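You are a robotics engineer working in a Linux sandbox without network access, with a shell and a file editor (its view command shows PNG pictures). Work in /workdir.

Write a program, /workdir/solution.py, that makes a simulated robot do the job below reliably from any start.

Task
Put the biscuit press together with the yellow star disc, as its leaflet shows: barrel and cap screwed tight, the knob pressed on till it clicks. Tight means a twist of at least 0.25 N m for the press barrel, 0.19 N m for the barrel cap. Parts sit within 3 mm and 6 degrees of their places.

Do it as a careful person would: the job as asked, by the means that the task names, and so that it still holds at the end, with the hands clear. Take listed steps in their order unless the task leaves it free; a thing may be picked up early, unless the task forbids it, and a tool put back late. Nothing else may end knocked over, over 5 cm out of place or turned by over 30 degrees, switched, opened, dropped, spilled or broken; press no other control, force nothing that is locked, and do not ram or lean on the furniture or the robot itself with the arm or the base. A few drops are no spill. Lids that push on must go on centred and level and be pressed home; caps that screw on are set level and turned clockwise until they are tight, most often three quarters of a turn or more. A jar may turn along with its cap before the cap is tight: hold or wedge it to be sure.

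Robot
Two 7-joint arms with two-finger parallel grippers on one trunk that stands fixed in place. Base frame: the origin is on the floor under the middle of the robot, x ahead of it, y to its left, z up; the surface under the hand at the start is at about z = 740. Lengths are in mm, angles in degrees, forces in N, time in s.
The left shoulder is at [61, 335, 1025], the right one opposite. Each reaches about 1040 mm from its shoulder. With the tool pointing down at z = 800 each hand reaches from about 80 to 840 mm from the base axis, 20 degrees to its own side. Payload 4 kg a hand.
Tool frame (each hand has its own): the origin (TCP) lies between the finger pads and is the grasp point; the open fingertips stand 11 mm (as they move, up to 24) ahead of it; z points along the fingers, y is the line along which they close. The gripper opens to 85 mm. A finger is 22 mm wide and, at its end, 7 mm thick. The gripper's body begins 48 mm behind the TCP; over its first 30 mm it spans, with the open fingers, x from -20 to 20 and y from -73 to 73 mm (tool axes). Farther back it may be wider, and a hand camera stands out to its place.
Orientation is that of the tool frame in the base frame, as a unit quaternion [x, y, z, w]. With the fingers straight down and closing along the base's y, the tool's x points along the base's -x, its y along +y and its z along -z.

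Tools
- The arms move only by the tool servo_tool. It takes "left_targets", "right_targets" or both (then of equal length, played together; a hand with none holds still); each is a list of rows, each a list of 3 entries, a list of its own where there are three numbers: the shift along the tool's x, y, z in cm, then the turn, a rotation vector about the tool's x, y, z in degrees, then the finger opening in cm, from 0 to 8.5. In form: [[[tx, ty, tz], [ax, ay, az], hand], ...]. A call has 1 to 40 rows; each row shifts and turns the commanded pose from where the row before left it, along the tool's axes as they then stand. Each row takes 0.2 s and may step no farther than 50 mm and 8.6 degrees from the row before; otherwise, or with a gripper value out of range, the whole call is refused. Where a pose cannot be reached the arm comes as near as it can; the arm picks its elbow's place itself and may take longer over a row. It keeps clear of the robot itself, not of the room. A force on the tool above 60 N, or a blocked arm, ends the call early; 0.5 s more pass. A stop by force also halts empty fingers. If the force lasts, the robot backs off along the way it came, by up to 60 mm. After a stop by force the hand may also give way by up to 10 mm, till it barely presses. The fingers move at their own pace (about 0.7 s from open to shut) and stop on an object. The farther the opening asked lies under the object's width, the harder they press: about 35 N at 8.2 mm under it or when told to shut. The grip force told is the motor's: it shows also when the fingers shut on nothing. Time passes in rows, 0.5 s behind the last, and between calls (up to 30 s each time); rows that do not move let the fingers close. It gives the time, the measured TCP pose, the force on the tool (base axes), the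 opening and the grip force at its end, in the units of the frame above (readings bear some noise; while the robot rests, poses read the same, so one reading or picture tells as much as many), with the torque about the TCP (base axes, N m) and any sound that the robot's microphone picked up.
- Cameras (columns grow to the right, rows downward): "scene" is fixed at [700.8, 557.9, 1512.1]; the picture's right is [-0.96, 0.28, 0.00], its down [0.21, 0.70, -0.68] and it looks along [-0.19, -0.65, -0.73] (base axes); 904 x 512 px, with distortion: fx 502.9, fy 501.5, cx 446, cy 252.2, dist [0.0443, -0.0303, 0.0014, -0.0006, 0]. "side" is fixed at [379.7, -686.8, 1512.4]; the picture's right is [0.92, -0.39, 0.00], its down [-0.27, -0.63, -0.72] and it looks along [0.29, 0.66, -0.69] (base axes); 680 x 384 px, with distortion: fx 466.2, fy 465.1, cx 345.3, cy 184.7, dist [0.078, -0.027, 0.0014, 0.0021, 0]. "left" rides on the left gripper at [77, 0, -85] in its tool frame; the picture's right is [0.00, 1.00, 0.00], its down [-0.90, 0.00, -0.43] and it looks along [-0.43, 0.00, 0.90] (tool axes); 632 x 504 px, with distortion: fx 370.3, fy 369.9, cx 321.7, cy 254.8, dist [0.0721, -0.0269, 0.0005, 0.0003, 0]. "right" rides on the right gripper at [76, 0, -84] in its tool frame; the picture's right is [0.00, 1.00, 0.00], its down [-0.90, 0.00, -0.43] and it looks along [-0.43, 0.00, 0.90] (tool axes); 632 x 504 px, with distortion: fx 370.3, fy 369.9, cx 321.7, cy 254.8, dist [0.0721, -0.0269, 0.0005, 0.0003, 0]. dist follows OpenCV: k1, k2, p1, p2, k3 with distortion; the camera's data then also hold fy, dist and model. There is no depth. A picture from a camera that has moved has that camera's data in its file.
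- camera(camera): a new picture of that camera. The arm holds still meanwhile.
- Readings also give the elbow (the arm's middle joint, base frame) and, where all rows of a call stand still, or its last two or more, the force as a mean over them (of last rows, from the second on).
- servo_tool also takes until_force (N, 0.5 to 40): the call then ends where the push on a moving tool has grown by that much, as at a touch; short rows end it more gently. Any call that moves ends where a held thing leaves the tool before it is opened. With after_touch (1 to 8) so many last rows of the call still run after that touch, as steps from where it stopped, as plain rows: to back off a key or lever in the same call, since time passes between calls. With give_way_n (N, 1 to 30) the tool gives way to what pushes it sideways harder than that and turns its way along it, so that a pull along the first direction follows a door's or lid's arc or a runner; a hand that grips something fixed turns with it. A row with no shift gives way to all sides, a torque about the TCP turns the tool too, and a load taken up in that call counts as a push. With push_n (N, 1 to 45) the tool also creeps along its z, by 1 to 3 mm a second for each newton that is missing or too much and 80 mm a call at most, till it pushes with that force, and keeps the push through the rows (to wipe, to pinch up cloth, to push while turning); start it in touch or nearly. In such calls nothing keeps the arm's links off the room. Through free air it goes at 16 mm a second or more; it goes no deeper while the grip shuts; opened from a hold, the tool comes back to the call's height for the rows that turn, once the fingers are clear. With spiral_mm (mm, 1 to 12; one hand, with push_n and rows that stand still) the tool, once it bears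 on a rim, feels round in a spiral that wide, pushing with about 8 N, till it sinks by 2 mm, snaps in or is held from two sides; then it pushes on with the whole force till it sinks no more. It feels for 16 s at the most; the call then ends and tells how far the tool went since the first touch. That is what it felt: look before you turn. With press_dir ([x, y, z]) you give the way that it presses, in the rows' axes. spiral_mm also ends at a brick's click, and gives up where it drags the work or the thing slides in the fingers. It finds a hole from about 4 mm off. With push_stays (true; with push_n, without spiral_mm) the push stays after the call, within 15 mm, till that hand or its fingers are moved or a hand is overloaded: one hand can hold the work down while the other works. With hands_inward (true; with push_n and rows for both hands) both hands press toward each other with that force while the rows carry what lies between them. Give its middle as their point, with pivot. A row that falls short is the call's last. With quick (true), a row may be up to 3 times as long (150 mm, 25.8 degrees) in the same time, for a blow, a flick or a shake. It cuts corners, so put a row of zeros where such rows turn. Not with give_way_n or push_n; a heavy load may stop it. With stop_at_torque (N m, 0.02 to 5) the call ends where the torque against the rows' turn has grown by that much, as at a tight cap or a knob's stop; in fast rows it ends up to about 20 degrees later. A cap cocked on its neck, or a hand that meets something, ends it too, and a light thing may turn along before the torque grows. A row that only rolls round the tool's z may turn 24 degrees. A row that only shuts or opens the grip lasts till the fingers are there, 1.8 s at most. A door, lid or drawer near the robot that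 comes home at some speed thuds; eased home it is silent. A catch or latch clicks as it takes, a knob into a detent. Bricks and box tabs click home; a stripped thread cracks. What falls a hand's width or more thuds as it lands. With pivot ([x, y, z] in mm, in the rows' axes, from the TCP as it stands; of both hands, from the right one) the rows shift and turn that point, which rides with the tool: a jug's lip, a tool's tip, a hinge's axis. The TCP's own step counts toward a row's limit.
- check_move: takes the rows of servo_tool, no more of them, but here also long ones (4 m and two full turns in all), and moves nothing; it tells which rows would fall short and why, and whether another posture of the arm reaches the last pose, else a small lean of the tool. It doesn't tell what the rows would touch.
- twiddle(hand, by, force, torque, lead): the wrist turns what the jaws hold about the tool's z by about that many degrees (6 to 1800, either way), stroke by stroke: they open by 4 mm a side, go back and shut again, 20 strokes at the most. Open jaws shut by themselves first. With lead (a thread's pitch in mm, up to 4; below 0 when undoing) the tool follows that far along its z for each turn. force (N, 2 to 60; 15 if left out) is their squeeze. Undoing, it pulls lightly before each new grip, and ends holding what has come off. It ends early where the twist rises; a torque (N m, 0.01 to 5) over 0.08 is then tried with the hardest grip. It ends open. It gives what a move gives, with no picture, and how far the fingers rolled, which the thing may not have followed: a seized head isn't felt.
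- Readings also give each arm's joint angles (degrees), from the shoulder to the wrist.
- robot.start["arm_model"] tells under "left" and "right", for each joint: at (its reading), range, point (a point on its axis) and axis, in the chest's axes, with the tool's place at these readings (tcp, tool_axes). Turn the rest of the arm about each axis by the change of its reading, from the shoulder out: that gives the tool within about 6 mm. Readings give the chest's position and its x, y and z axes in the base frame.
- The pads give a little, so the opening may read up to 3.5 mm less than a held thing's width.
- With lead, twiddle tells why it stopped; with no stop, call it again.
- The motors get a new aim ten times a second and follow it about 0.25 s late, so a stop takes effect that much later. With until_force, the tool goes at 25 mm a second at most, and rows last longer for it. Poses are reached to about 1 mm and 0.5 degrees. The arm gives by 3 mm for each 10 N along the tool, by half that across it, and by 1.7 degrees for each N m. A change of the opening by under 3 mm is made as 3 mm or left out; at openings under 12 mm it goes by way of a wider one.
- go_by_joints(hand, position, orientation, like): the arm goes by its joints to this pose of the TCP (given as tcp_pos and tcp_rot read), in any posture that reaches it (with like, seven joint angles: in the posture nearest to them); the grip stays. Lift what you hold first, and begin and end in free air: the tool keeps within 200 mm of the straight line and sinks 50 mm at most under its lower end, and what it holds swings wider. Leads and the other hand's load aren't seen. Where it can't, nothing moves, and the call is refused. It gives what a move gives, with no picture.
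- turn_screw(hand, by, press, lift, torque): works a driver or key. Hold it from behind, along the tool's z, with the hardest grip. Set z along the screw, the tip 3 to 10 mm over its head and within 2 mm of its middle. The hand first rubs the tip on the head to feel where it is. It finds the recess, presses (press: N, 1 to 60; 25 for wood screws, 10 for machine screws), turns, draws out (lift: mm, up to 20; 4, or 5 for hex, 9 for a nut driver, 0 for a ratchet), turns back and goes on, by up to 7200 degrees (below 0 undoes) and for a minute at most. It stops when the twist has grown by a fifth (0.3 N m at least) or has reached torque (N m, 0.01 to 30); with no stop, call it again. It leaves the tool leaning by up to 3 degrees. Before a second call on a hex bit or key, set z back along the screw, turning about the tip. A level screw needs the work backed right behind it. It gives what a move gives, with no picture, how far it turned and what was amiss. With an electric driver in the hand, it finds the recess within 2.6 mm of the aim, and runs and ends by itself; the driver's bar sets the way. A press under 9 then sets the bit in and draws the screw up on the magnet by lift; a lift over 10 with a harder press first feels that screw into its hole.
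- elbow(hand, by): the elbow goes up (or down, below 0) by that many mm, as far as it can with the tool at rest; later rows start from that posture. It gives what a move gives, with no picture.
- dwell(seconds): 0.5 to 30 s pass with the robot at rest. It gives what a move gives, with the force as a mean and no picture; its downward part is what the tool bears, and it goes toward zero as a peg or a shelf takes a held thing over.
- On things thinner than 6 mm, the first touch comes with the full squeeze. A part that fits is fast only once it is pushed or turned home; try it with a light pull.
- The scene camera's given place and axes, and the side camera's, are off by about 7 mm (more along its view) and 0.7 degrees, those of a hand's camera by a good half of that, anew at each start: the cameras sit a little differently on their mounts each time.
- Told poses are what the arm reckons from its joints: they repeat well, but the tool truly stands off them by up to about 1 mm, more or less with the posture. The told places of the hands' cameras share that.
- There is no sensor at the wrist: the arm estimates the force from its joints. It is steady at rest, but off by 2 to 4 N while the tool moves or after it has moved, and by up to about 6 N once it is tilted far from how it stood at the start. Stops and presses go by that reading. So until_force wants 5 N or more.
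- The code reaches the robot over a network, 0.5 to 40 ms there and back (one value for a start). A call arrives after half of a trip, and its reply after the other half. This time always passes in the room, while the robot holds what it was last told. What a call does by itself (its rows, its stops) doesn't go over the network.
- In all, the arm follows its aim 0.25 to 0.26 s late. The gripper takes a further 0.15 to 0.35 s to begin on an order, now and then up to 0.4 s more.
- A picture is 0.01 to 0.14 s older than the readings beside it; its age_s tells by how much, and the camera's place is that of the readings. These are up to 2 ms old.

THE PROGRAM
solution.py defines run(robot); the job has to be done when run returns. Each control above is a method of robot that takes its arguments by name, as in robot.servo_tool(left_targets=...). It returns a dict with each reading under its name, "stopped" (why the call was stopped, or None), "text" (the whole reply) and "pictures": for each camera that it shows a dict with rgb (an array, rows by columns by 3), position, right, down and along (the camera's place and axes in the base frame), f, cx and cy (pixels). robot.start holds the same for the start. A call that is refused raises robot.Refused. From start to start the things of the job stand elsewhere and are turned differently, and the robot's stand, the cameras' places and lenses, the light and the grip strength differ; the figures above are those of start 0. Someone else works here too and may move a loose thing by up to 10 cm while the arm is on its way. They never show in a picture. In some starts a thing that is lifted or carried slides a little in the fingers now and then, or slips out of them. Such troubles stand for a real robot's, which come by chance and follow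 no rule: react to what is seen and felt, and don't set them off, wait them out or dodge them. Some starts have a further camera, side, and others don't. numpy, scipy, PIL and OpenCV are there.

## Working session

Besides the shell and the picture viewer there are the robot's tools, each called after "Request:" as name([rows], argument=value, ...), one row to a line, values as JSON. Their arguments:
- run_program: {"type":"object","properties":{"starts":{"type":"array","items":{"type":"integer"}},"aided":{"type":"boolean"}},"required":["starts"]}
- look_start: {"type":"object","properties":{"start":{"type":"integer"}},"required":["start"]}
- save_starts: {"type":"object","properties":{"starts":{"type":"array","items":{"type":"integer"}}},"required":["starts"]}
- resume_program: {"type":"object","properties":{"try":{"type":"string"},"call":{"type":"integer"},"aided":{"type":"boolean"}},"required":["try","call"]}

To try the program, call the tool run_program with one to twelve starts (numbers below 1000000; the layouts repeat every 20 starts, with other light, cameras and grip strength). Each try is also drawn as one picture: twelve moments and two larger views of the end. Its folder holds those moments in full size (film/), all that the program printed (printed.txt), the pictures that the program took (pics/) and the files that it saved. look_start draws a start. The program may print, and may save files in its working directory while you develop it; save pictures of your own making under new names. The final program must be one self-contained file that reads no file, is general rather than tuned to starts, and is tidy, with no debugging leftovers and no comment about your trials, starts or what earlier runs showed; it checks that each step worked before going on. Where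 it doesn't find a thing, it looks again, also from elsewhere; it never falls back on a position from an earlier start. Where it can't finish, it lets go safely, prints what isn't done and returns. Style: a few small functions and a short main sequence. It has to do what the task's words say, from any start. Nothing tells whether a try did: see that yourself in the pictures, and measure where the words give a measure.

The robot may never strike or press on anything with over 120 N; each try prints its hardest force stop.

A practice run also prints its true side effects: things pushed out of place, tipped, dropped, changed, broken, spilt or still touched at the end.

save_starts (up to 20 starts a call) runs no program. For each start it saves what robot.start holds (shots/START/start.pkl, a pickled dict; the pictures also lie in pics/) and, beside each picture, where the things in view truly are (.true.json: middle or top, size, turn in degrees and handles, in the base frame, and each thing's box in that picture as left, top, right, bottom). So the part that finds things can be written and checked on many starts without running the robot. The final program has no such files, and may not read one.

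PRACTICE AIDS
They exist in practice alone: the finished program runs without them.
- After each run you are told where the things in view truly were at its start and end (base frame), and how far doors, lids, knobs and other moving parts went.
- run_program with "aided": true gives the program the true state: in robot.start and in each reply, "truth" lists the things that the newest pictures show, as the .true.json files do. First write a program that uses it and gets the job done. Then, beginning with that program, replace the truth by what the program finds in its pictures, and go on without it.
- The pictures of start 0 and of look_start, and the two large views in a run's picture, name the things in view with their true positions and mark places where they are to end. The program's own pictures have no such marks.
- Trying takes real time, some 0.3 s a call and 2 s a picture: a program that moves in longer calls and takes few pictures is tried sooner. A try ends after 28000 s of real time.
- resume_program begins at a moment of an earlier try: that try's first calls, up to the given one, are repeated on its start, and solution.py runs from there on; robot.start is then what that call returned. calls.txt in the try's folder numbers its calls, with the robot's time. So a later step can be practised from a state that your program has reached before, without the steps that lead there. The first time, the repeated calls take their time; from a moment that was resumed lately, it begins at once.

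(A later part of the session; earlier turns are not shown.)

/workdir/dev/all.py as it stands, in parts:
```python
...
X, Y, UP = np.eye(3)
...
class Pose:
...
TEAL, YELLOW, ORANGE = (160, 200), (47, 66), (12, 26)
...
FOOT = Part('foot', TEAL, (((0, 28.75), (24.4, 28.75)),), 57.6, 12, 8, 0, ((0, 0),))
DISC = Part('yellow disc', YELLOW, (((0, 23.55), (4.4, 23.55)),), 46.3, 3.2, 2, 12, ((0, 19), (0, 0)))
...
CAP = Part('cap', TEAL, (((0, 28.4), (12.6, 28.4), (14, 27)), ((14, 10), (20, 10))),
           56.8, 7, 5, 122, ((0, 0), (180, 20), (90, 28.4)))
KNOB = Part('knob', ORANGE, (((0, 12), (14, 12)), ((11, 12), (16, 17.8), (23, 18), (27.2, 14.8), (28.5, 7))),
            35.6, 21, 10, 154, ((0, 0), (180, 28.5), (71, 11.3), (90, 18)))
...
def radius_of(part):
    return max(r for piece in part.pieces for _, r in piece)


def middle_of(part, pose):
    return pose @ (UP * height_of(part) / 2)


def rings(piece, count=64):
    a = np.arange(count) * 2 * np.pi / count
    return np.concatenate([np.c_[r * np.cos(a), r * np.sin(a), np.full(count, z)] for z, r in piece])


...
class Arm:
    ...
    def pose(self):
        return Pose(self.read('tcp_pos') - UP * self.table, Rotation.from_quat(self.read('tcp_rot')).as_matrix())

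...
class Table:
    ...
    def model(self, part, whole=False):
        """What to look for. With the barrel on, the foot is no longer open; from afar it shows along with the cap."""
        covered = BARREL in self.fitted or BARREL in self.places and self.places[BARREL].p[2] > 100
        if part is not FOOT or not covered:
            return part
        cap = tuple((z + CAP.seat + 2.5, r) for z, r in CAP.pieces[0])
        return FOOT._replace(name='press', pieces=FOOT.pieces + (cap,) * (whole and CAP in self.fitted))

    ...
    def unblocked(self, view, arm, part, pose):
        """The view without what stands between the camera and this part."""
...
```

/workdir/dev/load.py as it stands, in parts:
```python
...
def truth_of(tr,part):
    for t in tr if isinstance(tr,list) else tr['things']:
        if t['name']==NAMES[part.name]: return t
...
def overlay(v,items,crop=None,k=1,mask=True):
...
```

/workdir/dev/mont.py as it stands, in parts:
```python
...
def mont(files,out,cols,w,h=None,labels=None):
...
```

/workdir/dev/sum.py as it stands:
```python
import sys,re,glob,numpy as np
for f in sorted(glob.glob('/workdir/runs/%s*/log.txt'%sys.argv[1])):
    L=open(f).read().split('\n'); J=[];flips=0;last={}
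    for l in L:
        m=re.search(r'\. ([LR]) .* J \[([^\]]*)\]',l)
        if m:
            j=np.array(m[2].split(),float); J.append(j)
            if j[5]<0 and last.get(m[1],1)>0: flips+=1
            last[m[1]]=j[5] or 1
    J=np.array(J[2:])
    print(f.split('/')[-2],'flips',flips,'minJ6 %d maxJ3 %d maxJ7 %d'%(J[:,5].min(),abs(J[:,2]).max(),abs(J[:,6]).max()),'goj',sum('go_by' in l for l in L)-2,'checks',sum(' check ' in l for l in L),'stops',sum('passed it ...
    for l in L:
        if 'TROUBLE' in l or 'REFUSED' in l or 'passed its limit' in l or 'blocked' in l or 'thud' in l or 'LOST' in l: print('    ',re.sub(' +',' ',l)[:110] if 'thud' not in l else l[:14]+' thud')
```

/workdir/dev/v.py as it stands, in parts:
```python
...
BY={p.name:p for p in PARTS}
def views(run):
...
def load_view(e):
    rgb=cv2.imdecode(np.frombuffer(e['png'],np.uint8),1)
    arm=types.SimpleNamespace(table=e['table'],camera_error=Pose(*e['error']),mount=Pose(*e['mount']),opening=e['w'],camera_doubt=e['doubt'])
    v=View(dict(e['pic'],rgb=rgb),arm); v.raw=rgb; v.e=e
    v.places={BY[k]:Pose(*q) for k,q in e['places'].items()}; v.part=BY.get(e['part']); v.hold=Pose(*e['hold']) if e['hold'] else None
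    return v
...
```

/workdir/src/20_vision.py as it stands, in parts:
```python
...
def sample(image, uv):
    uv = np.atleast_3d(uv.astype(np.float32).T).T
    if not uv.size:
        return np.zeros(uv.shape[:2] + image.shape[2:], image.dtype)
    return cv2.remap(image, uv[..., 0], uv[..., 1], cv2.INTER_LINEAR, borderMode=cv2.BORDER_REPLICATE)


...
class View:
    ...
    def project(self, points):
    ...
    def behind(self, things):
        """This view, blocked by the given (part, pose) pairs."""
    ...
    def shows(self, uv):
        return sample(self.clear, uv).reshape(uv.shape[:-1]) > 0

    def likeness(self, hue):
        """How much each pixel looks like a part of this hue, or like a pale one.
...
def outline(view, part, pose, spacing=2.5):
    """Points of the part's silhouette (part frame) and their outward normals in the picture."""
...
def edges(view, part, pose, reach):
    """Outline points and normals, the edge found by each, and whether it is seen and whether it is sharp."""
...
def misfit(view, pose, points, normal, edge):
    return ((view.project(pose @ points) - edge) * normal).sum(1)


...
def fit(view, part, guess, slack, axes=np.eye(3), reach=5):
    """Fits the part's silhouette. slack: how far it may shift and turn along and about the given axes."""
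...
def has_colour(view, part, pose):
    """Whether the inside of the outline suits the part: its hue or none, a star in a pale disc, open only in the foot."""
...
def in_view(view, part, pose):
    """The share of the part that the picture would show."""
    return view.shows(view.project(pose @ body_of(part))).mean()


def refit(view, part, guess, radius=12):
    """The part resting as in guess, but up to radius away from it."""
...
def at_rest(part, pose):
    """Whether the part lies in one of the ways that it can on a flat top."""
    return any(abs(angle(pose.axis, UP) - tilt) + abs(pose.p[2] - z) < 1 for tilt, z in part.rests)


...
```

View /workdir/dev/m2.png

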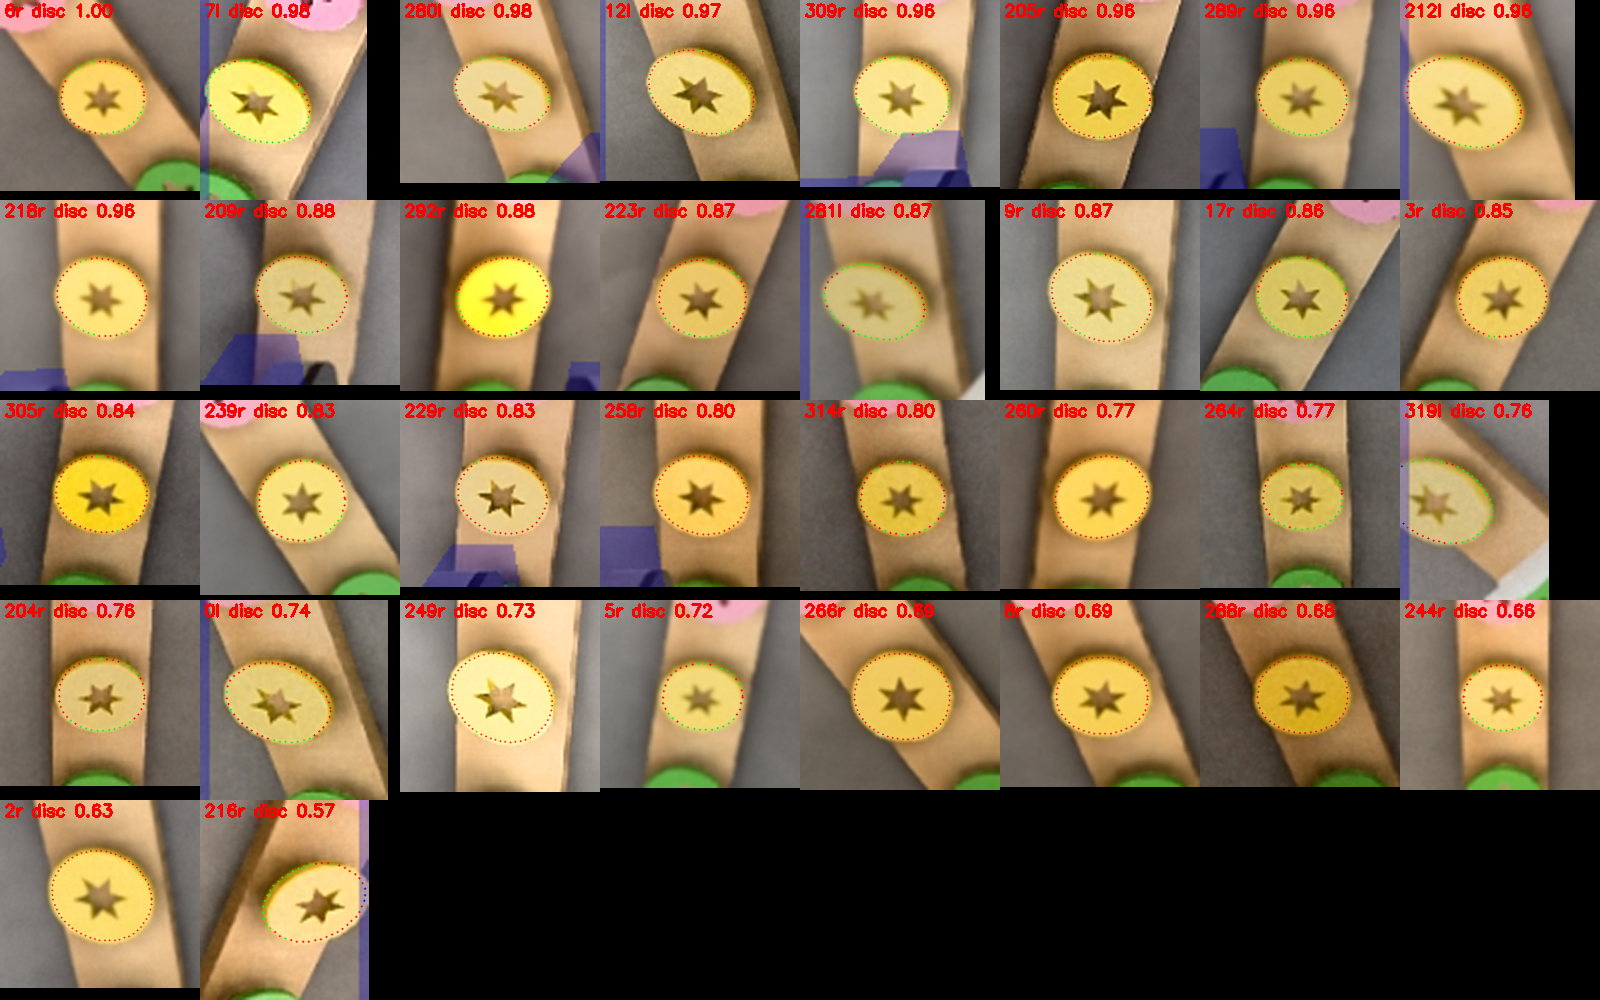

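```bash
cd /workdir; python3 dev/sum.py 036_start13[012] | cut -c1-150 | head -90
```

```text
036_start130 flips 0 minJ6 16 maxJ3 67 maxJ7 142 goj 0 checks 0 stops 0 hops 1
      82.0 c35 TROUBLE in set_down the foot slipped out of the fingers
      82.0 c35 = lose LOST foot [553.9 -67.9 0. ]
      169.5 c100 TROUBLE in insert the yellow disc slipped out of the fingers
      169.5 c100 = lose LOST yellow disc [ 590.2 -222.5 0. ]
      174.6 c106 = lose LOST knob [ 700.2 -169. 0. ]
      235.0 c143 TROUBLE in pick the yellow disc is not between the fingers
      520.6 c300 TROUBLE in insert the plunger slipped out of the fingers
      520.6 c300 = lose LOST plunger [681.6 -37.2 0. ]
      570.5 c332 TROUBLE in pick the plunger is not between the fingers
      671.1 c425 TROUBLE in insert the plunger does not go in
      715.6 c456    thud
      717.0 c457 TROUBLE in insert the cap slipped out of the fingers
      717.0 c457 = lose LOST cap [508.8 41.3 0. ]
      739.2 c473 = lose LOST cap [500. 33.5 1.3]
      739.2 c473 TROUBLE in see the cap is not seen where it was
      952.6 c577 TROUBLE in insert the knob slipped out of the fingers
      952.6 c577 = lose LOST knob [603.1 -98.3 0. ]
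036_start131 flips 0 minJ6 42 maxJ3 62 maxJ7 143 goj 0 checks 0 stops 0 hops 2
      145.2 c78     thud
      146.6 c79 TROUBLE in insert the yellow disc slipped out of the fingers
      146.6 c79 = lose LOST yellow disc [446.2 -8.7 0. ]
      171.6 c95 = lose LOST yellow disc [440.9 -7.8 9.9]
      171.6 c95 TROUBLE in see the yellow disc is no longer where it was
      423.6 c237    thud
      425.5 c238 TROUBLE in insert the plunger slipped out of the fingers
      425.5 c238 = lose LOST plunger [624.8 27.2 0. ]
      445.0 c249 TROUBLE in pick there is no way to take the plunger
      445.0 c249 TROUBLE in pick there is no way to take the plunger
      445.0 c249 TROUBLE in pick there is no way to take the plunger
      445.0 c249 TROUBLE in pick there is no way to take the plunger
      445.0 c249 TROUBLE in pick there is no way to take the plunger
      445.0 c249 TROUBLE in pick there is no way to take the plunger
      445.0 c249 TROUBLE in pick there is no way to take the plunger
      445.0 c249 TROUBLE in pick there is no way to take the plunger
      445.0 c249 TROUBLE in pick there is no way to take the plunger
036_start132 flips 0 minJ6 36 maxJ3 71 maxJ7 153 goj 0 checks 0 stops 0 hops 3
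      82.8 c32 TROUBLE in set_down the foot slipped out of the fingers
      82.8 c32 = lose LOST foot [411.8 8.2 0. ]
      176.7 c100 TROUBLE in insert the yellow disc slipped out of the fingers
      176.7 c100 = lose LOST yellow disc [460.2 4.9 0. ]
      189.8 c112 = lose LOST knob [560.8 92.8 0. ]
      232.0 c132 TROUBLE in pick the fingers did not close on the yellow disc
      360.1 c209 TROUBLE in fit_part the barrel does not meet the thread, so its other end goes down
      416.6 c242 = lose LOST foot [408.6 44. 0. ]
      416.6 c242 TROUBLE in see the foot is not seen where it was
      615.1 c337    thud
      616.6 c338 TROUBLE in insert the plunger slipped out of the fingers
      616.6 c338 = lose LOST plunger [454.6 96.6 0. ]
      694.8 c388 = lose LOST foot [407.4 45.1 0.8]
      694.8 c388 TROUBLE in see the foot is not seen where it was
      738.8 c421    thud
      740.1 c422 TROUBLE in insert the cap slipped out of the fingers
      740.1 c422 = lose LOST cap [546.7 39.8 0. ]
      762.1 c438 = lose LOST foot [580.5 54.3 -0. ]
      762.1 c438 TROUBLE in see the foot is no longer where it was
      851.9 c493 = lose LOST foot [410.1 46.5 5.7]
      851.9 c493 TROUBLE in see the foot is not seen where it was
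     1039.7 c578    thud
     1041.2 c579 TROUBLE in insert the knob slipped out of the fingers
     1041.2 c579 = lose LOST knob [482.6 22.1 0. ]
     1064.9 c596 TROUBLE in pick the knob does not lie as it did
     1104.7 c619 TROUBLE in pick the knob does not lie as it did
     1117.1 c626 TROUBLE in pick the knob does not lie as it did
     1124.6 c633 TROUBLE in pick the knob does not lie as it did
```

```bash
cd /workdir; grep -n "view\|TROUBLE\|= see\|LOST\|= survey\|> " runs/036_start132/log.txt | sed -n '/barrel does not meet/,/insert cap/p' | sed 's/  */ /g' | cut -c1-230 | head -90
```

```text
269: 360.1 c209 TROUBLE in fit_part the barrel does not meet the thread, so its other end goes down
270: 360.1 c209 > withdraw 
274: 363.7 c212 > fit_part barrel
275: 363.7 c212 > place_foot 
276: 363.7 c212 > insert barrel
277: 363.7 c212 > pick barrel
279: 366.3 c215 view 43 left
280: 366.3 c215 = see barrel [408.5 42.9 132. ] score 0.79 share 1.00 err [ 0.5 -0.1 0.5] true [408.0, 43.0, 814.0] tilt 180 yaw -126.0
283: 372.5 c218 view 44 left
284: 372.5 c218 = see barrel [408.8 43.5 132. ] score 0.68 share 1.00 err [0.8 0.5 0.5] true [408.0, 43.0, 814.0] tilt 180 yaw -126.0
288: 377.1 c221 > set_down left
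290: 385.2 c224 view 45 left
296: 393.6 c229 > pick barrel
299: 403.2 c233 view 46 left
300: 403.2 c233 = see barrel [496.9 -11.7 23.4] score 1.00 share 1.00 err [ 1.6 1.7 -0.6] true [451.0, -50.0, 764.0] tilt 90 yaw 130.0
303: 406.4 c236 view 47 left
304: 406.4 c236 = see barrel [496.5 -11.9 23.4] score 1.00 share 1.00 err [ 1.2 1.4 -0.6] true [451.0, -50.0, 764.0] tilt 90 yaw 130.0
309: 416.6 c242 view 48 left
310: 416.6 c242 > measure_hold 
312: 416.6 c242 = lose LOST foot [408.6 44. 0. ]
313: 416.6 c242 TROUBLE in see the foot is not seen where it was
314: 416.6 c242 > withdraw 
316: 419.2 c243 > survey 
319: 428.6 c247 view 49 right
321: 433.3 c250 view 50 right
324: 439.4 c254 view 51 right
325: 439.4 c254 = survey plunger [580.8 196.5 0. ] ax [0. 0. 1.]; cap [703.4 73.7 0. ] ax [0. 0. 1.]; knob [557. 93.7 0. ] ax [0. 0. 1.]; foot [407.9 43.9 6.4] ax [-0. 0.1 1. ] clutter 478
326: 439.4 c254 > fit_part barrel
327: 439.4 c254 > place_foot 
328: 439.4 c254 > insert barrel
333: 450.5 c260 view 52 left
334: 450.5 c260 > measure_hold 
336: 450.5 c260 = see foot [407.4 44.3 -0. ] score 0.99 share 0.82 err [0.4 1.3 0.2] true [407.0, 43.0, 752.0] tilt 0 yaw -101.0
344: 460.3 c267 > feel_top barrel
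346: 464.0 c270 view 53 left
347: 464.0 c270 = see foot [407.8 45.9 -0. ] score 0.73 share 1.00 err [1.8 0.9 0.2] true [406.0, 45.0, 752.0] tilt 0 yaw -102.0
354: 472.8 c275 > screw barrel
358: 480.6 c280 view 54 left
359: 480.6 c280 = see foot [408.1 46.1 -0. ] score 0.81 share 1.00 err [2.1 1.1 0.2] true [406.0, 45.0, 752.0] tilt 0 yaw -102.0
361: 485.0 c282 view 55 right
362: 485.0 c282 = see foot [407.5 44.7 -0. ] score 0.85 share 1.00 err [ 1.5 -0.3 0.2] true [406.0, 45.0, 752.0] tilt 0 yaw -102.0
388: 575.8 c307 > withdraw 
395: 582.7 c313 > feel_top barrel
400: 590.7 c319 view 56 left
401: 590.7 c319 = see foot [408.3 46.4 -0. ] score 0.84 share 1.00 err [1.3 1.4 0.2] true [407.0, 45.0, 752.0] tilt 0 yaw -101.0
408: 599.9 c324 > fit_part plunger
409: 599.9 c324 > place_foot 
410: 599.9 c324 > insert plunger
411: 599.9 c324 > pick plunger
414: 603.6 c328 view 57 left
415: 603.6 c328 = see plunger [580.2 196.2 0. ] score 0.76 share 1.00 err [0.2 1.2 0.5] true [580.0, 195.0, 813.0] tilt 0 yaw -123.0
419: 608.6 c332 view 58 left
420: 608.6 c332 = see plunger [580. 196.2 0. ] score 0.82 share 1.00 err [-0. 1.2 0.5] true [580.0, 195.0, 813.0] tilt 0 yaw -123.0
427: 616.6 c338 TROUBLE in insert the plunger slipped out of the fingers
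428: 616.6 c338 > withdraw 
429: 616.6 c338 = lose LOST plunger [454.6 96.6 0. ]
430: 616.6 c338 > survey 
432: 617.8 c341 view 59 left
435: 626.5 c345 view 60 right
437: 631.0 c348 view 61 right
438: 631.0 c348 = survey cap [703.9 71.9 0. ] ax [0. 0. 1.]; knob [559.5 94.4 0. ] ax [0. 0. 1.]; foot [406.9 45.8 5.7] ax [ 0. -0. 1.]; plunger [463.9 51.1 20.5] ax [ 0.4 -0.9 -0.1] clutter 478
439: 631.0 c348 > fit_part plunger
440: 631.0 c348 > place_foot 
441: 631.0 c348 > insert plunger
442: 631.0 c348 > pick plunger
444: 636.4 c351 view 62 right
445: 636.4 c351 = see plunger [465.1 51.4 20.5] score 0.89 share 0.92 err [ 2.3 -1.7 0.2] true [489.0, -15.0, 752.0] tilt 97 yaw -162.0
448: 639.6 c354 view 63 right
449: 639.6 c354 = see plunger [464.9 50.2 20.5] score 0.86 share 0.80 err [ 2.2 -3. 0.2] true [489.0, -15.0, 752.0] tilt 97 yaw -162.0
453: 643.1 c357 > set_down right
455: 650.6 c360 view 64 right
456: 650.6 c360 > measure_hold 
463: 659.3 c365 > pick plunger
465: 665.1 c368 view 65 right
466: 665.1 c368 = see plunger [ 418.7 -101. 0. ] score 0.88 share 1.00 err [ 0.7 -1. 0.5] true [418.0, -100.0, 813.0] tilt 0 yaw 55.0
469: 668.2 c371 view 66 right
470: 668.2 c371 = see plunger [ 418.8 -101.6 0. ] score 0.68 share 1.00 err [ 0.8 -1.6 0.5] true [418.0, -100.0, 813.0] tilt 0 yaw 55.0
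475: 676.4 c377 view 67 right
476: 676.4 c377 > measure_hold 
478: 676.4 c377 = see foot [407.4 45.1 0.8] score 0.93 share 1.00 err [ 0.5 -0.2 1. ] true [407.0, 45.0, 752.0] tilt 0 yaw -101.0
487: 693.8 c385 > feel_top plunger
489: 694.8 c388 view 68 right
490: 694.8 c388 = lose LOST foot [407.4 45.1 0.8]
491: 694.8 c388 TROUBLE in see the foot is not seen where it was
492: 694.8 c388 > withdraw 
496: 699.3 c391 > survey 
498: 700.9 c394 view 69 right
500: 705.2 c397 view 70 right
503: 711.8 c401 view 71 left
504: 711.8 c401 = survey cap [703.9 71.9 0. ] ax [0. 0. 1.]; knob [559.5 93.6 0. ] ax [0. 0. 1.]; foot [409.1 44.2 5. ] ax [-0. 0. 1.] clutter 478
```

```bash
cd /workdir/dev; export OMP_NUM_THREADS=1 OPENBLAS_NUM_THREADS=1; python3 v.py 036_start132 48 49 53 54 68 69
```

```text
(no output)
```

View /workdir/dev/m1.png

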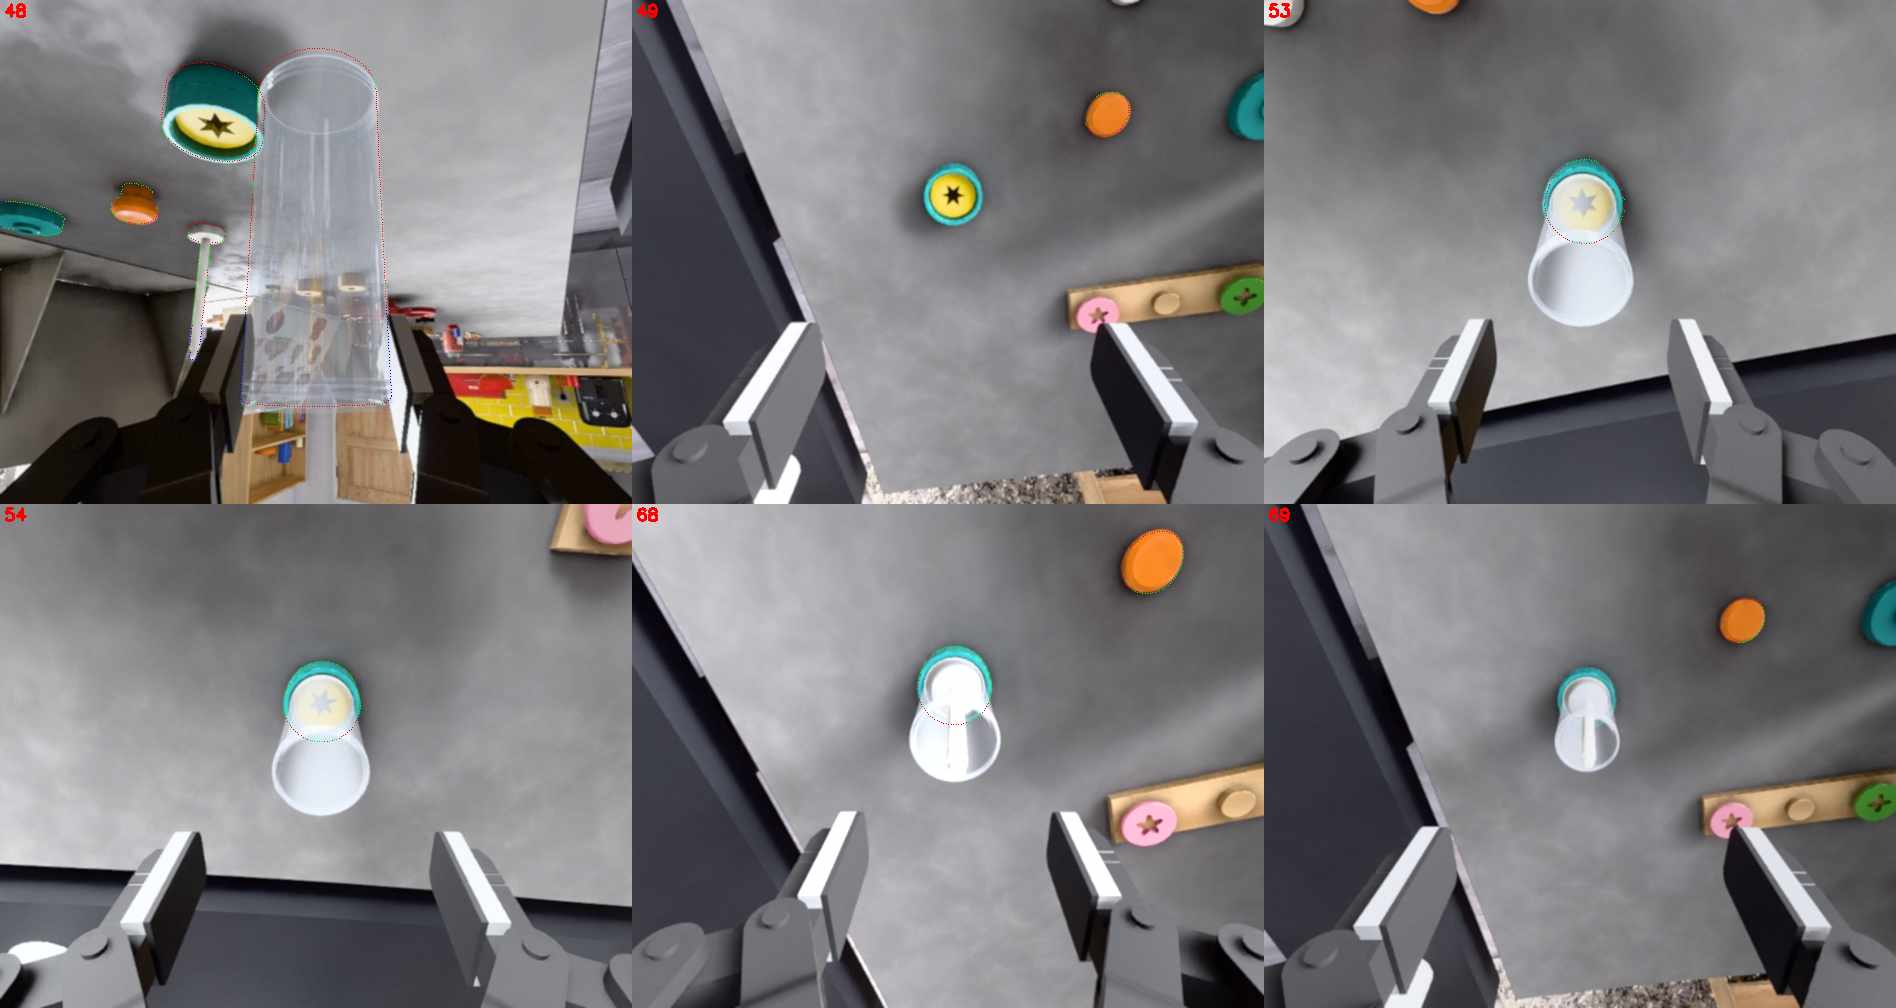

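```bash
cd /workdir/dev; export OMP_NUM_THREADS=1 OPENBLAS_NUM_THREADS=1
python3 - <<'E'
from v import *
V=views('036_start132')
v=V[48]; pose=v.places[FOOT]
u=v.behind([(v.part,v.tool@v.hold)])
print(in_view(u,FOOT,pose)); s=refit(u,FOOT,pose,8); print(s.score,s.share,s.pose.p, has_colour(u,FOOT,s.pose))
s=fit(u,FOOT,pose,[10,10,.8,0,0,0]); print(s.score,s.share,s.pose.p)
inner, rim = (u.project(pose @ rings([ring])) for ring in ((13, 15), (24.4, 26.5)))
teal = u.likeness(TEAL) * (u.rgb.max(2) + 25)
print([sample(teal, uv)[0][u.shows(uv)].round() for uv in (inner, rim)])
cv2.imwrite('m1.png',overlay(u,[(FOOT,s.pose)],40,4))
E
grep -n "measure_hold barrel" ../runs/036_start132/log.txt | cut -c1-300
```

```text
0.85
0.4171603054576253 0.7596899224806202 [411.47  47.4    0.  ] True
0.41949649541258643 0.7596899224806202 [411.46  47.39  -3.16]
[array([ 0.,  0.,  0.,  0.,  0.,  0.,  0.,  0.,  0.,  0.,  0.,  0.,  0.,  0.,  0.,  0.,  0.,  0.,  0.,  0.,  0.,  0.,  0.,  0.,  0.,  0.,  0.,  0., 37., 63., 71., 71., 69., 64., 58., 55., 56., 56.,
       54., 54., 54., 56., 55., 56., 55., 55., 58., 59., 66., 67., 60., 47., 14.,  0.,  0.,  0.,  0.,  0.,  0.,  0.,  0.,  0.,  0.,  0.], dtype=float32), array([58., 56., 59., 58., 58., 68., 70., 71., 71., 66., 69., 71., 69., 72., 76., 81., 78., 76., 65., 62., 61., 65., 70., 70., 67., 60., 61., 63., 63., 66., 65., 66., 60., 59., 64., 60., 58., 57.,
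       53., 49., 41., 37., 35., 34., 38., 40., 44., 45., 48., 53., 54.], dtype=float32)]
249: 336.0 c193      = measure_hold barrel moved [0.2 0.5 0.5] (underside [-0.1 -0.4  0.8]) turned [ 0.4 -0.2 -0.4] scores 0.76 0.49 0.60 0.52 0.68 0.53 0.34 0.38 0.46 0.40 0.11 0.16 0.17 0.20 err [1.6 1.1 0.8] true [405.0, -52.0, 849.0] tilt 180 yaw -126.0
311: 416.6 c242      = measure_hold barrel moved [-1.1  0.4 -1.4] (underside [-1.7  0.5 -0.8]) turned [-0.1 -0.5  0.1] scores 0.68 0.47 0.67 0.47 0.66 0.47 0.28 0.30 0.47 0.43 0.16 0.14 0.15 0.19 err [1.1 1.2 0.2] true [319.0, 17.0, 852.0] tilt 0 yaw -82.0
335: 450.5 c260      = measure_hold barrel moved [-0.5 -0.   0.8] (underside [-0.   0.1  0.2]) turned [-0.   0.4  0. ] scores 0.78 0.54 0.76 0.55 0.53 0.75 0.77 0.75 0.46 0.40 0.17 0.18 0.24 0.30 err [ 0.5 -0.1  0.7] true [385.0, 136.0, 856.0] tilt 1 yaw 98.0
```

View /workdir/dev/m1.png

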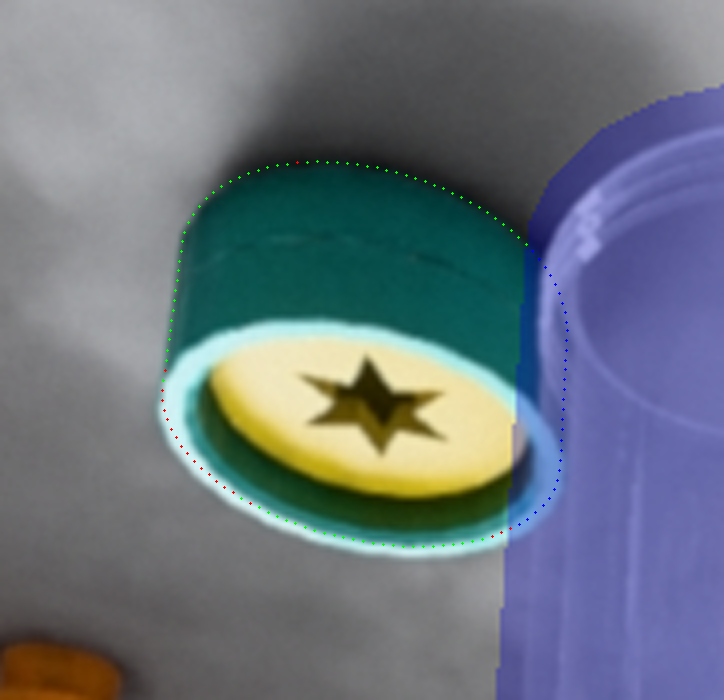

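```bash
cd /workdir/dev; export OMP_NUM_THREADS=1 OPENBLAS_NUM_THREADS=1; ls ../runs | grep -c .; ls -d ../runs/0{24,30,31,32,33,34,35,36}* | wc -l
cat > t25.py <<'E'
# refit scores over all logged close views
from v import *
import glob,sys,pickle
from multiprocessing import Pool
def job(run):
    rows=[]
    try: E=pickle.load(open(f'/workdir/runs/{run}/views.pkl','rb'))
    except Exception: return rows
    for e in E:
        if e['doubt'] or not e['truth']: continue
        v=load_view(e)
        t=Table.__new__(Table); t.places=v.places; t.fitted=[BY[n] for n in e['fitted']]; t.fallen=set()
        arm=types.SimpleNamespace(part=v.part,hold=v.hold)
        for part,pose in v.places.items():
            tr=truth_of(e['truth'],part)
            if not tr or np.linalg.norm(pose.p-v.camera.p)>380: continue
            c=np.array(tr['centre'])-UP*740
            if np.linalg.norm(middle_of(part,pose)-c)>6 or not at_rest(part,pose): continue
            held=[(arm.part, v.tool @ arm.hold)] if arm.part else []
            if in_view(v.behind(held),part,pose)<0.7: continue
            u=t.unblocked(v,arm,part,pose); m=t.model(part)
            s=refit(u,m,pose,8)
            rows.append(dict(run=run,n=e['n'],part=m.name,score=s.score,share=s.share,err=(middle_of(part,s.pose)-c)[:2],im=overlay(u,[(m,s.pose)],15,2) if s.score<0.7 else None))
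    return rows
if __name__=='__main__':
    runs=[r.split('/')[-1] for k in (24,30,31,32,33,34,35,36) for r in sorted(glob.glob('/workdir/runs/0%d_*'%k))]
    runs=list({r.split('start')[1]:r for r in runs}.values())
    with Pool(2) as p: R=sum(p.map(job,runs,chunksize=1),[])
    pickle.dump(R,open(f'/tmp/{sys.argv[1]}.pkl','wb'))
    for name in sorted({r['part'] for r in R}):
        r=[x for x in R if x['part']==name and x['share']>0.3]; sc=np.array([x['score'] for x in r]); er=np.array([np.linalg.norm(x['err']) for x in r if x['score']>0.6])
        print('%-12s n %4d <.3 %3d <.6 %3d <.7 %3d <.8 %3d mean %.3f err'%(name,len(r),(sc<.3).sum(),(sc<.6).sum(),(sc<.7).sum(),(sc<.8).sum(),sc.mean()),np.percentile(er,[50,90,99]))
E
time python3 t25.py c0
```

```text
99
47
barrel       n   81 <.3   0 <.6   1 <.7   2 <.8   4 mean 0.954 err [1.14 2.21 3.27]
cap          n  123 <.3   0 <.6   0 <.7   0 <.8   1 mean 0.977 err [1.33 1.95 3.6 ]
foot         n  139 <.3   5 <.6   8 <.7   8 <.8   9 mean 0.936 err [1.06 1.91 2.35]
knob         n  140 <.3   3 <.6  22 <.7  31 <.8  41 mean 0.820 err [1.65 3.35 4.45]
plunger      n   65 <.3   0 <.6   1 <.7   4 <.8  12 mean 0.859 err [1.3  2.6  3.91]
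press        n  225 <.3   2 <.6   4 <.7  20 <.8  39 mean 0.887 err [1.19 2.   2.47]
yellow disc  n   45 <.3   0 <.6   0 <.7   0 <.8   0 mean 0.946 err [1.11 1.61 1.81]
real	0m44.432s
user	1m23.060s
sys	0m1.094s
```

```bash
cd /workdir/dev; cat > t26.py <<'E'
import pickle,sys,mont
R=pickle.load(open(f'/tmp/{sys.argv[1]}.pkl','rb'))
b=[x for x in sorted(R,key=lambda x:(x['part'],x['score'])) if x['im'] is not None and x['score']<float(sys.argv[2]) and x['share']>0.3]
print(len(b))
mont.mont([x['im'] for x in b[:48]],'/workdir/dev/m1.png',8,200,200,['%s/%d %.2f'%(x['run'].replace('_start','s')[1:],x['n'],x['score']) for x in b])
E
python3 t26.py c0 0.62
```

```text
39
```

View /workdir/dev/m1.png

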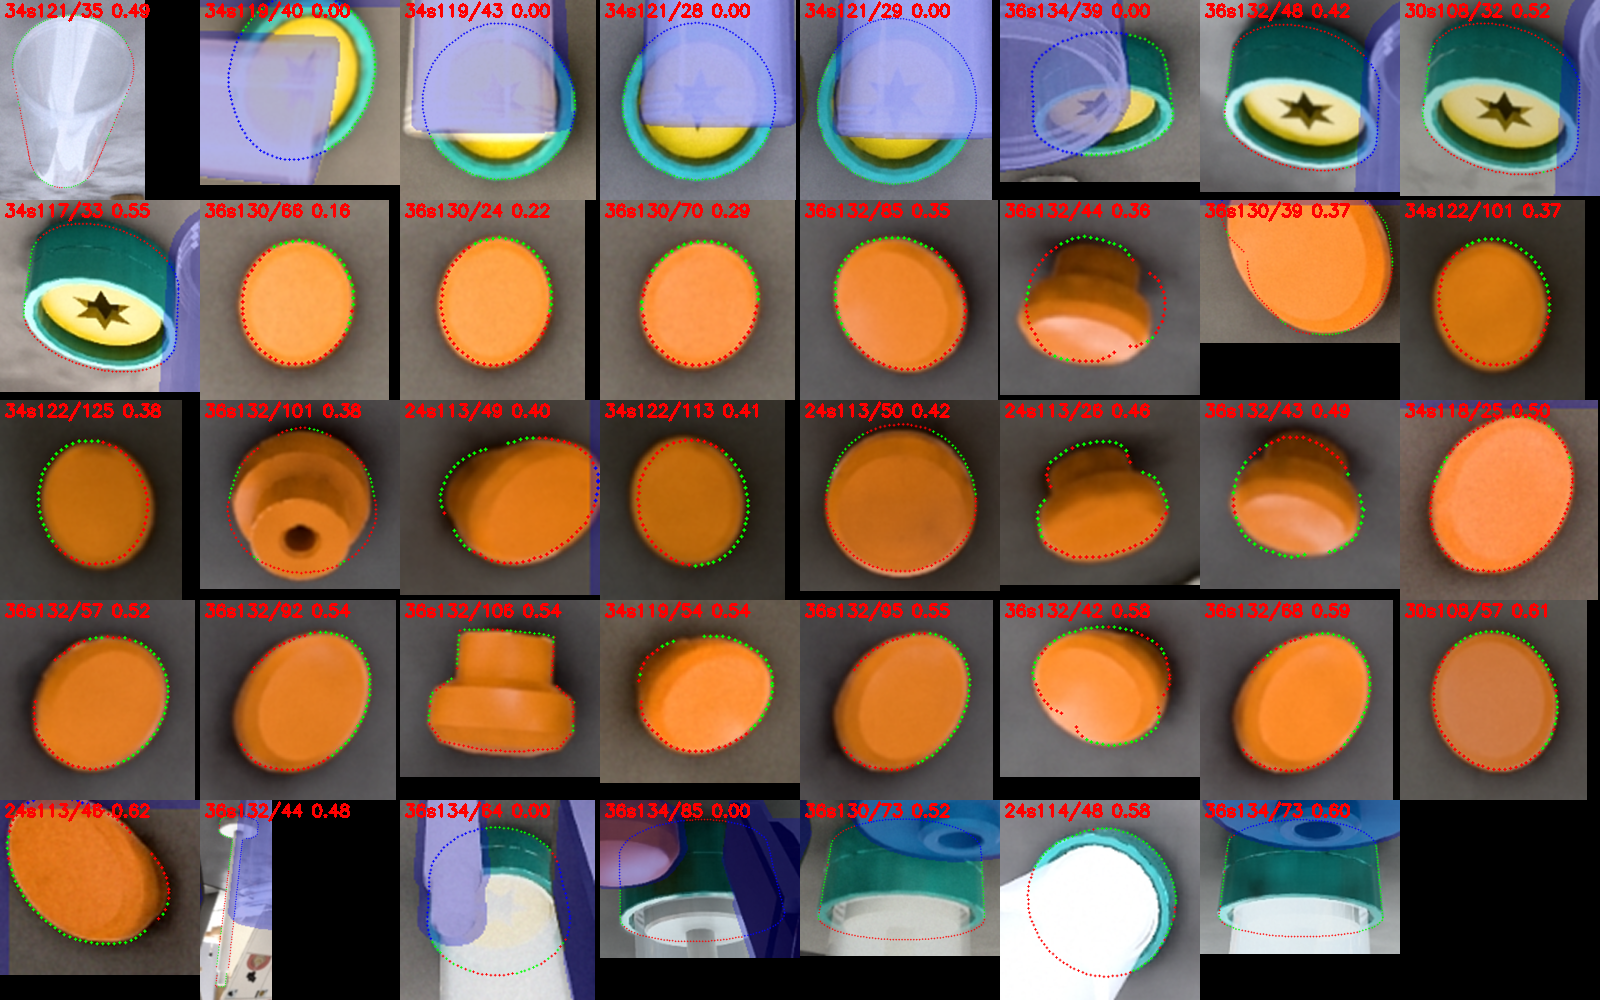

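```bash
cd /workdir/dev; export OMP_NUM_THREADS=1 OPENBLAS_NUM_THREADS=1
python3 - <<'E'
from v import *
R=pickle.load(open('/tmp/c0.pkl','rb'))
b=[x for x in R if x['part']=='knob' and x['score']<0.7]
cache={}
for x in b:
    if x['run'] not in cache: cache={x['run']:pickle.load(open(f"/workdir/runs/{x['run']}/views.pkl",'rb'))}
    e=cache[x['run']][x['n']]; v=load_view(e); p=v.places[KNOB]; t=truth_of(e['truth'],KNOB)
    s=refit(v,KNOB,p,8); f=fit(v,KNOB,s.pose,[10,10,10,0,0,0]); pts,n,ed,seen,sh=edges(v,KNOB,s.pose,3)
    print(x['run'],x['n'],'%.2f'%x['score'],p.p,p.axis,t['tilt'],t['centre'],'dist %.0f'%np.linalg.norm(p.p-v.camera.p),'free z %.1f sc %.2f'%(f.pose.p[2]-p.p[2],f.score),'mis %.2f'%np.mean(misfit(v,s.pose,pts[sh],n[sh],ed[sh])))
E
```

```text
030_start108 57 0.61 [721.89 -79.3    0.  ] [0. 0. 1.] 0 [723.0, -79.0, 754.0] dist 295 free z 8.0 sc 1.00 mis -0.85
024_start113 26 0.46 [688.07 -45.42  -0.  ] [0. 0. 1.] 0 [692.0, -45.0, 754.0] dist 361 free z 7.8 sc 0.84 mis -0.50
024_start113 46 0.62 [690.46 -44.95  -0.  ] [0. 0. 1.] 0 [692.0, -45.0, 754.0] dist 365 free z 10.5 sc 0.92 mis -0.61
024_start113 49 0.40 [692.09 -45.23  -0.  ] [0. 0. 1.] 0 [692.0, -45.0, 754.0] dist 377 free z 12.5 sc 0.96 mis -0.70
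024_start113 50 0.42 [692.09 -45.23  -0.  ] [0. 0. 1.] 0 [692.0, -45.0, 754.0] dist 185 free z 4.4 sc 1.00 mis 0.30
034_start118 25 0.50 [509.95  65.     0.  ] [0. 0. 1.] 0 [514.0, 66.0, 754.0] dist 288 free z 8.2 sc 1.00 mis -1.10
034_start119 32 0.62 [584.13  85.03   0.  ] [0. 0. 1.] 0 [589.0, 84.0, 754.0] dist 330 free z 8.3 sc 0.98 mis -0.84
034_start119 53 0.68 [584.99  82.14   0.  ] [0. 0. 1.] 0 [589.0, 84.0, 754.0] dist 309 free z 6.2 sc 0.96 mis -0.64
034_start119 54 0.54 [588.47  83.85   0.  ] [0. 0. 1.] 0 [589.0, 84.0, 754.0] dist 348 free z 11.0 sc 0.98 mis -0.75
034_start119 56 0.66 [588.47  83.85   0.  ] [0. 0. 1.] 0 [589.0, 84.0, 754.0] dist 361 free z 11.2 sc 0.97 mis -0.66
034_start121 33 0.63 [746.26 -33.95  11.3 ] [0.86 0.38 0.33] 0 [763.0, -28.0, 754.0] dist 367 free z -1.6 sc 0.63 mis 0.55
034_start122 101 0.37 [ 736.84 -204.45   -0.  ] [0. 0. 1.] 0 [736.0, -206.0, 754.0] dist 379 free z 25.2 sc 1.00 mis -0.38
034_start122 113 0.41 [ 737.08 -204.24   -0.  ] [0. 0. 1.] 0 [736.0, -206.0, 754.0] dist 379 free z 24.0 sc 1.00 mis -0.34
034_start122 125 0.38 [ 737.08 -204.24   -0.  ] [0. 0. 1.] 0 [736.0, -206.0, 754.0] dist 380 free z 24.1 sc 1.00 mis -0.30
034_start123 25 0.00 [517.62 -74.15   0.  ] [0. 0. 1.] 0 [519.0, -75.0, 754.0] dist 326 free z 0.5 sc 0.64 mis -0.03
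034_start123 26 0.00 [517.62 -74.15   0.  ] [0. 0. 1.] 0 [519.0, -75.0, 754.0] dist 291 free z -1.3 sc 0.72 mis 0.20
035_start129 37 0.63 [532.67  31.31   0.  ] [0. 0. 1.] 0 [531.0, 32.0, 754.0] dist 218 free z 4.8 sc 0.98 mis -0.00
036_start130 24 0.22 [ 700.24 -169.05    0.  ] [0. 0. 1.] 0 [699.0, -167.0, 754.0] dist 375 free z 15.6 sc 1.00 mis -0.74
036_start130 39 0.37 [ 709.11 -157.07   11.3 ] [-0.69 -0.65  0.33] 0 [699.0, -167.0, 754.0] dist 167 free z -4.0 sc 0.43 mis 0.05
036_start130 66 0.16 [ 699.62 -167.39    0.  ] [0. 0. 1.] 0 [699.0, -167.0, 754.0] dist 374 free z 14.5 sc 1.00 mis -0.90
036_start130 70 0.29 [ 699.62 -167.39    0.  ] [0. 0. 1.] 0 [699.0, -167.0, 754.0] dist 378 free z 13.9 sc 1.00 mis -0.77
036_start132 42 0.58 [555.47 107.59  11.3 ] [ 0.19 -0.93  0.33] 0 [558.0, 93.0, 754.0] dist 331 free z 2.5 sc 0.57 mis -0.29
036_start132 43 0.49 [555.47 107.59  11.3 ] [ 0.19 -0.93  0.33] 0 [558.0, 93.0, 754.0] dist 332 free z -3.1 sc 0.55 mis 0.38
036_start132 44 0.36 [555.47 107.59  11.3 ] [ 0.19 -0.93  0.33] 0 [558.0, 93.0, 754.0] dist 303 free z 2.5 sc 0.43 mis -0.07
036_start132 57 0.52 [556.99  93.66   0.  ] [0. 0. 1.] 0 [558.0, 93.0, 754.0] dist 305 free z 9.6 sc 0.94 mis -0.67
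036_start132 68 0.59 [558.29  91.38   0.  ] [0. 0. 1.] 0 [558.0, 93.0, 754.0] dist 337 free z 8.9 sc 1.00 mis -0.68
036_start132 85 0.35 [557.44  94.74   0.  ] [0. 0. 1.] 0 [556.0, 95.0, 754.0] dist 314 free z 9.9 sc 1.00 mis -0.85
036_start132 92 0.54 [557.57  95.98   0.  ] [0. 0. 1.] 0 [556.0, 95.0, 754.0] dist 336 free z 8.9 sc 1.00 mis -0.67
036_start132 93 0.64 [557.57  95.98   0.  ] [0. 0. 1.] 0 [556.0, 95.0, 754.0] dist 337 free z 7.4 sc 1.00 mis -0.77
036_start132 95 0.55 [556.05  94.54   0.  ] [0. 0. 1.] 0 [556.0, 95.0, 754.0] dist 336 free z 9.3 sc 1.00 mis -0.71
036_start132 101 0.38 [566.72 100.88   0.  ] [0. 0. 1.] 180 [569.0, 101.0, 754.0] dist 186 free z -8.2 sc 0.56 mis 0.40
036_start132 103 0.69 [569.35 101.65  28.5 ] [ 0.  0. -1.] 180 [569.0, 101.0, 754.0] dist 126 free z 0.5 sc 0.69 mis 0.34
036_start132 106 0.54 [589.3  103.84  11.3 ] [-0.38 -0.86  0.33] 67 [584.0, 92.0, 756.0] dist 178 free z 4.4 sc 0.76 mis -0.68
```

```bash
cd /workdir/dev; export OMP_NUM_THREADS=1 OPENBLAS_NUM_THREADS=1
cat > t27.py <<'E'
from v import *
import glob
from multiprocessing import Pool
def job(run):
    rows=[]
    E=pickle.load(open(f'/workdir/runs/{run}/views.pkl','rb'))
    for e in E:
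        if e['doubt'] or not e['truth'] or e['part']: continue
        v=load_view(e)
        for part in (KNOB,CAP,FOOT,DISC):
            tr=truth_of(e['truth'],part)
            if not tr or tr['tilt']!=0 or part not in v.places or (part is FOOT and e['fitted']): continue
            c=np.array(tr['centre'])-UP*740; p=Pose(c*[1,1,0]+UP*19*(part is DISC and c[2]>15))
            d=np.linalg.norm(c-v.camera.p)
            if d>400 or in_view(v,part,p)<0.99: continue
            s=fit(v,part,p,[10,10,15,0,0,0])
            if s.score<0.8: continue
            R=radius_of(part); grow=R*(s.pose.p[2]-p.p[2])/(v.camera.p[2]-c[2])
            rows.append((run,e['side'],part.name,d,grow,grow*370/d))
    return rows
if __name__=='__main__':
    runs=[r.split('/')[-1] for k in (24,30,31,32,33,34,35,36) for r in sorted(glob.glob('/workdir/runs/0%d_*'%k))]
    runs=list({r.split('start')[1]:r for r in runs}.values())
    with Pool(2) as p: R=sum(p.map(job,runs,chunksize=1),[])
    for name in ('knob','cap','foot','yellow disc'):
        for lo,hi in ((80,150),(150,220),(220,300),(300,400)):
            x=np.array([r[4:] for r in R if r[2]==name and lo<r[3]<=hi])
            if len(x): print(name,lo,hi,len(x),'mm',np.percentile(x[:,0],[5,50,95]),'px',np.percentile(x[:,1],[5,50,95]))
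E
python3 t27.py
```

```text
knob 80 150 14 mm [-0.03  0.06  0.11] px [-0.09  0.17  0.31]
knob 150 220 18 mm [0.18 0.25 0.46] px [0.38 0.54 0.85]
knob 220 300 28 mm [0.03 0.27 0.54] px [0.04 0.43 0.74]
knob 300 400 102 mm [0.21 0.52 1.27] px [0.23 0.56 1.28]
cap 80 150 16 mm [-0.27 -0.13  0.  ] px [-0.83 -0.38 -0.01]
cap 150 220 15 mm [-0.09  0.    0.08] px [-0.2   0.01  0.17]
cap 220 300 13 mm [-0.11 -0.02  0.25] px [-0.16 -0.02  0.32]
cap 300 400 77 mm [-0.2   0.02  0.4 ] px [-0.19  0.02  0.4 ]
foot 80 150 2 mm [-0.1  -0.02  0.06] px [-0.32 -0.06  0.2 ]
foot 150 220 5 mm [-0.02  0.04  0.14] px [-0.04  0.08  0.33]
foot 300 400 7 mm [0.04 0.17 0.29] px [0.04 0.16 0.28]
yellow disc 80 150 29 mm [-0.31 -0.22 -0.08] px [-0.94 -0.62 -0.22]
yellow disc 150 220 27 mm [-0.19 -0.03  0.17] px [-0.43 -0.07  0.36]
yellow disc 300 400 2 mm [0.16 0.19 0.21] px [0.16 0.19 0.22]
```

```bash
cd /workdir/dev; export OMP_NUM_THREADS=1 OPENBLAS_NUM_THREADS=1
python3 - <<'E'
from v import *
e=pickle.load(open('/workdir/runs/036_start130/views.pkl','rb'))[66]; v=load_view(e); p=v.places[KNOB]
uv=v.project(p@(UP*22)).round().astype(int); print(uv)
for r in range(14,30): print(r,v.raw[uv[1],uv[0]+r],v.likeness(ORANGE)[uv[1],uv[0]+r].round(2),'|',v.raw[uv[1],uv[0]-r],v.likeness(ORANGE)[uv[1],uv[0]-r].round(2))
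s=fit(v,KNOB,p,[10,10,15,0,0,0]); q=v.project(p@outline(v,KNOB,p)[0]); print(q.min(0)-uv,q.max(0)-uv)
pts,n,ed,seen,sh=edges(v,KNOB,p,3); print(ed.min(0)-uv,ed.max(0)-uv)
E
```

```text
[352  90]
14 [255 169  82] 0.5 | [254 173  91] 0.49
15 [254 167  77] 0.5 | [254 173  91] 0.49
16 [252 161  70] 0.5 | [255 175  95] 0.49
17 [253 158  65] 0.5 | [255 174  93] 0.49
18 [251 156  70] 0.5 | [255 172  89] 0.5
19 [219 137  72] 0.5 | [255 171  82] 0.5
20 [148  92  52] 0.49 | [254 163  70] 0.5
21 [107  75  55] 0.35 | [255 163  69] 0.5
22 [95 78 65] 0.19 | [255 165  82] 0.5
23 [96 85 74] 0.11 | [223 144  83] 0.5
24 [103  93  81] 0.08 | [148  95  61] 0.43
25 [107  96  88] 0.06 | [113  83  65] 0.29
26 [112 102  92] 0.05 | [106  88  77] 0.15
27 [116 105  94] 0.05 | [109  96  86] 0.09
28 [116 104  93] 0.06 | [116 102  93] 0.05
29 [118 106  94] 0.06 | [119 105  96] 0.05
[-20.73 -24.34] [21.5  22.74]
[-18.72 -24.34] [20.5  23.57]
```

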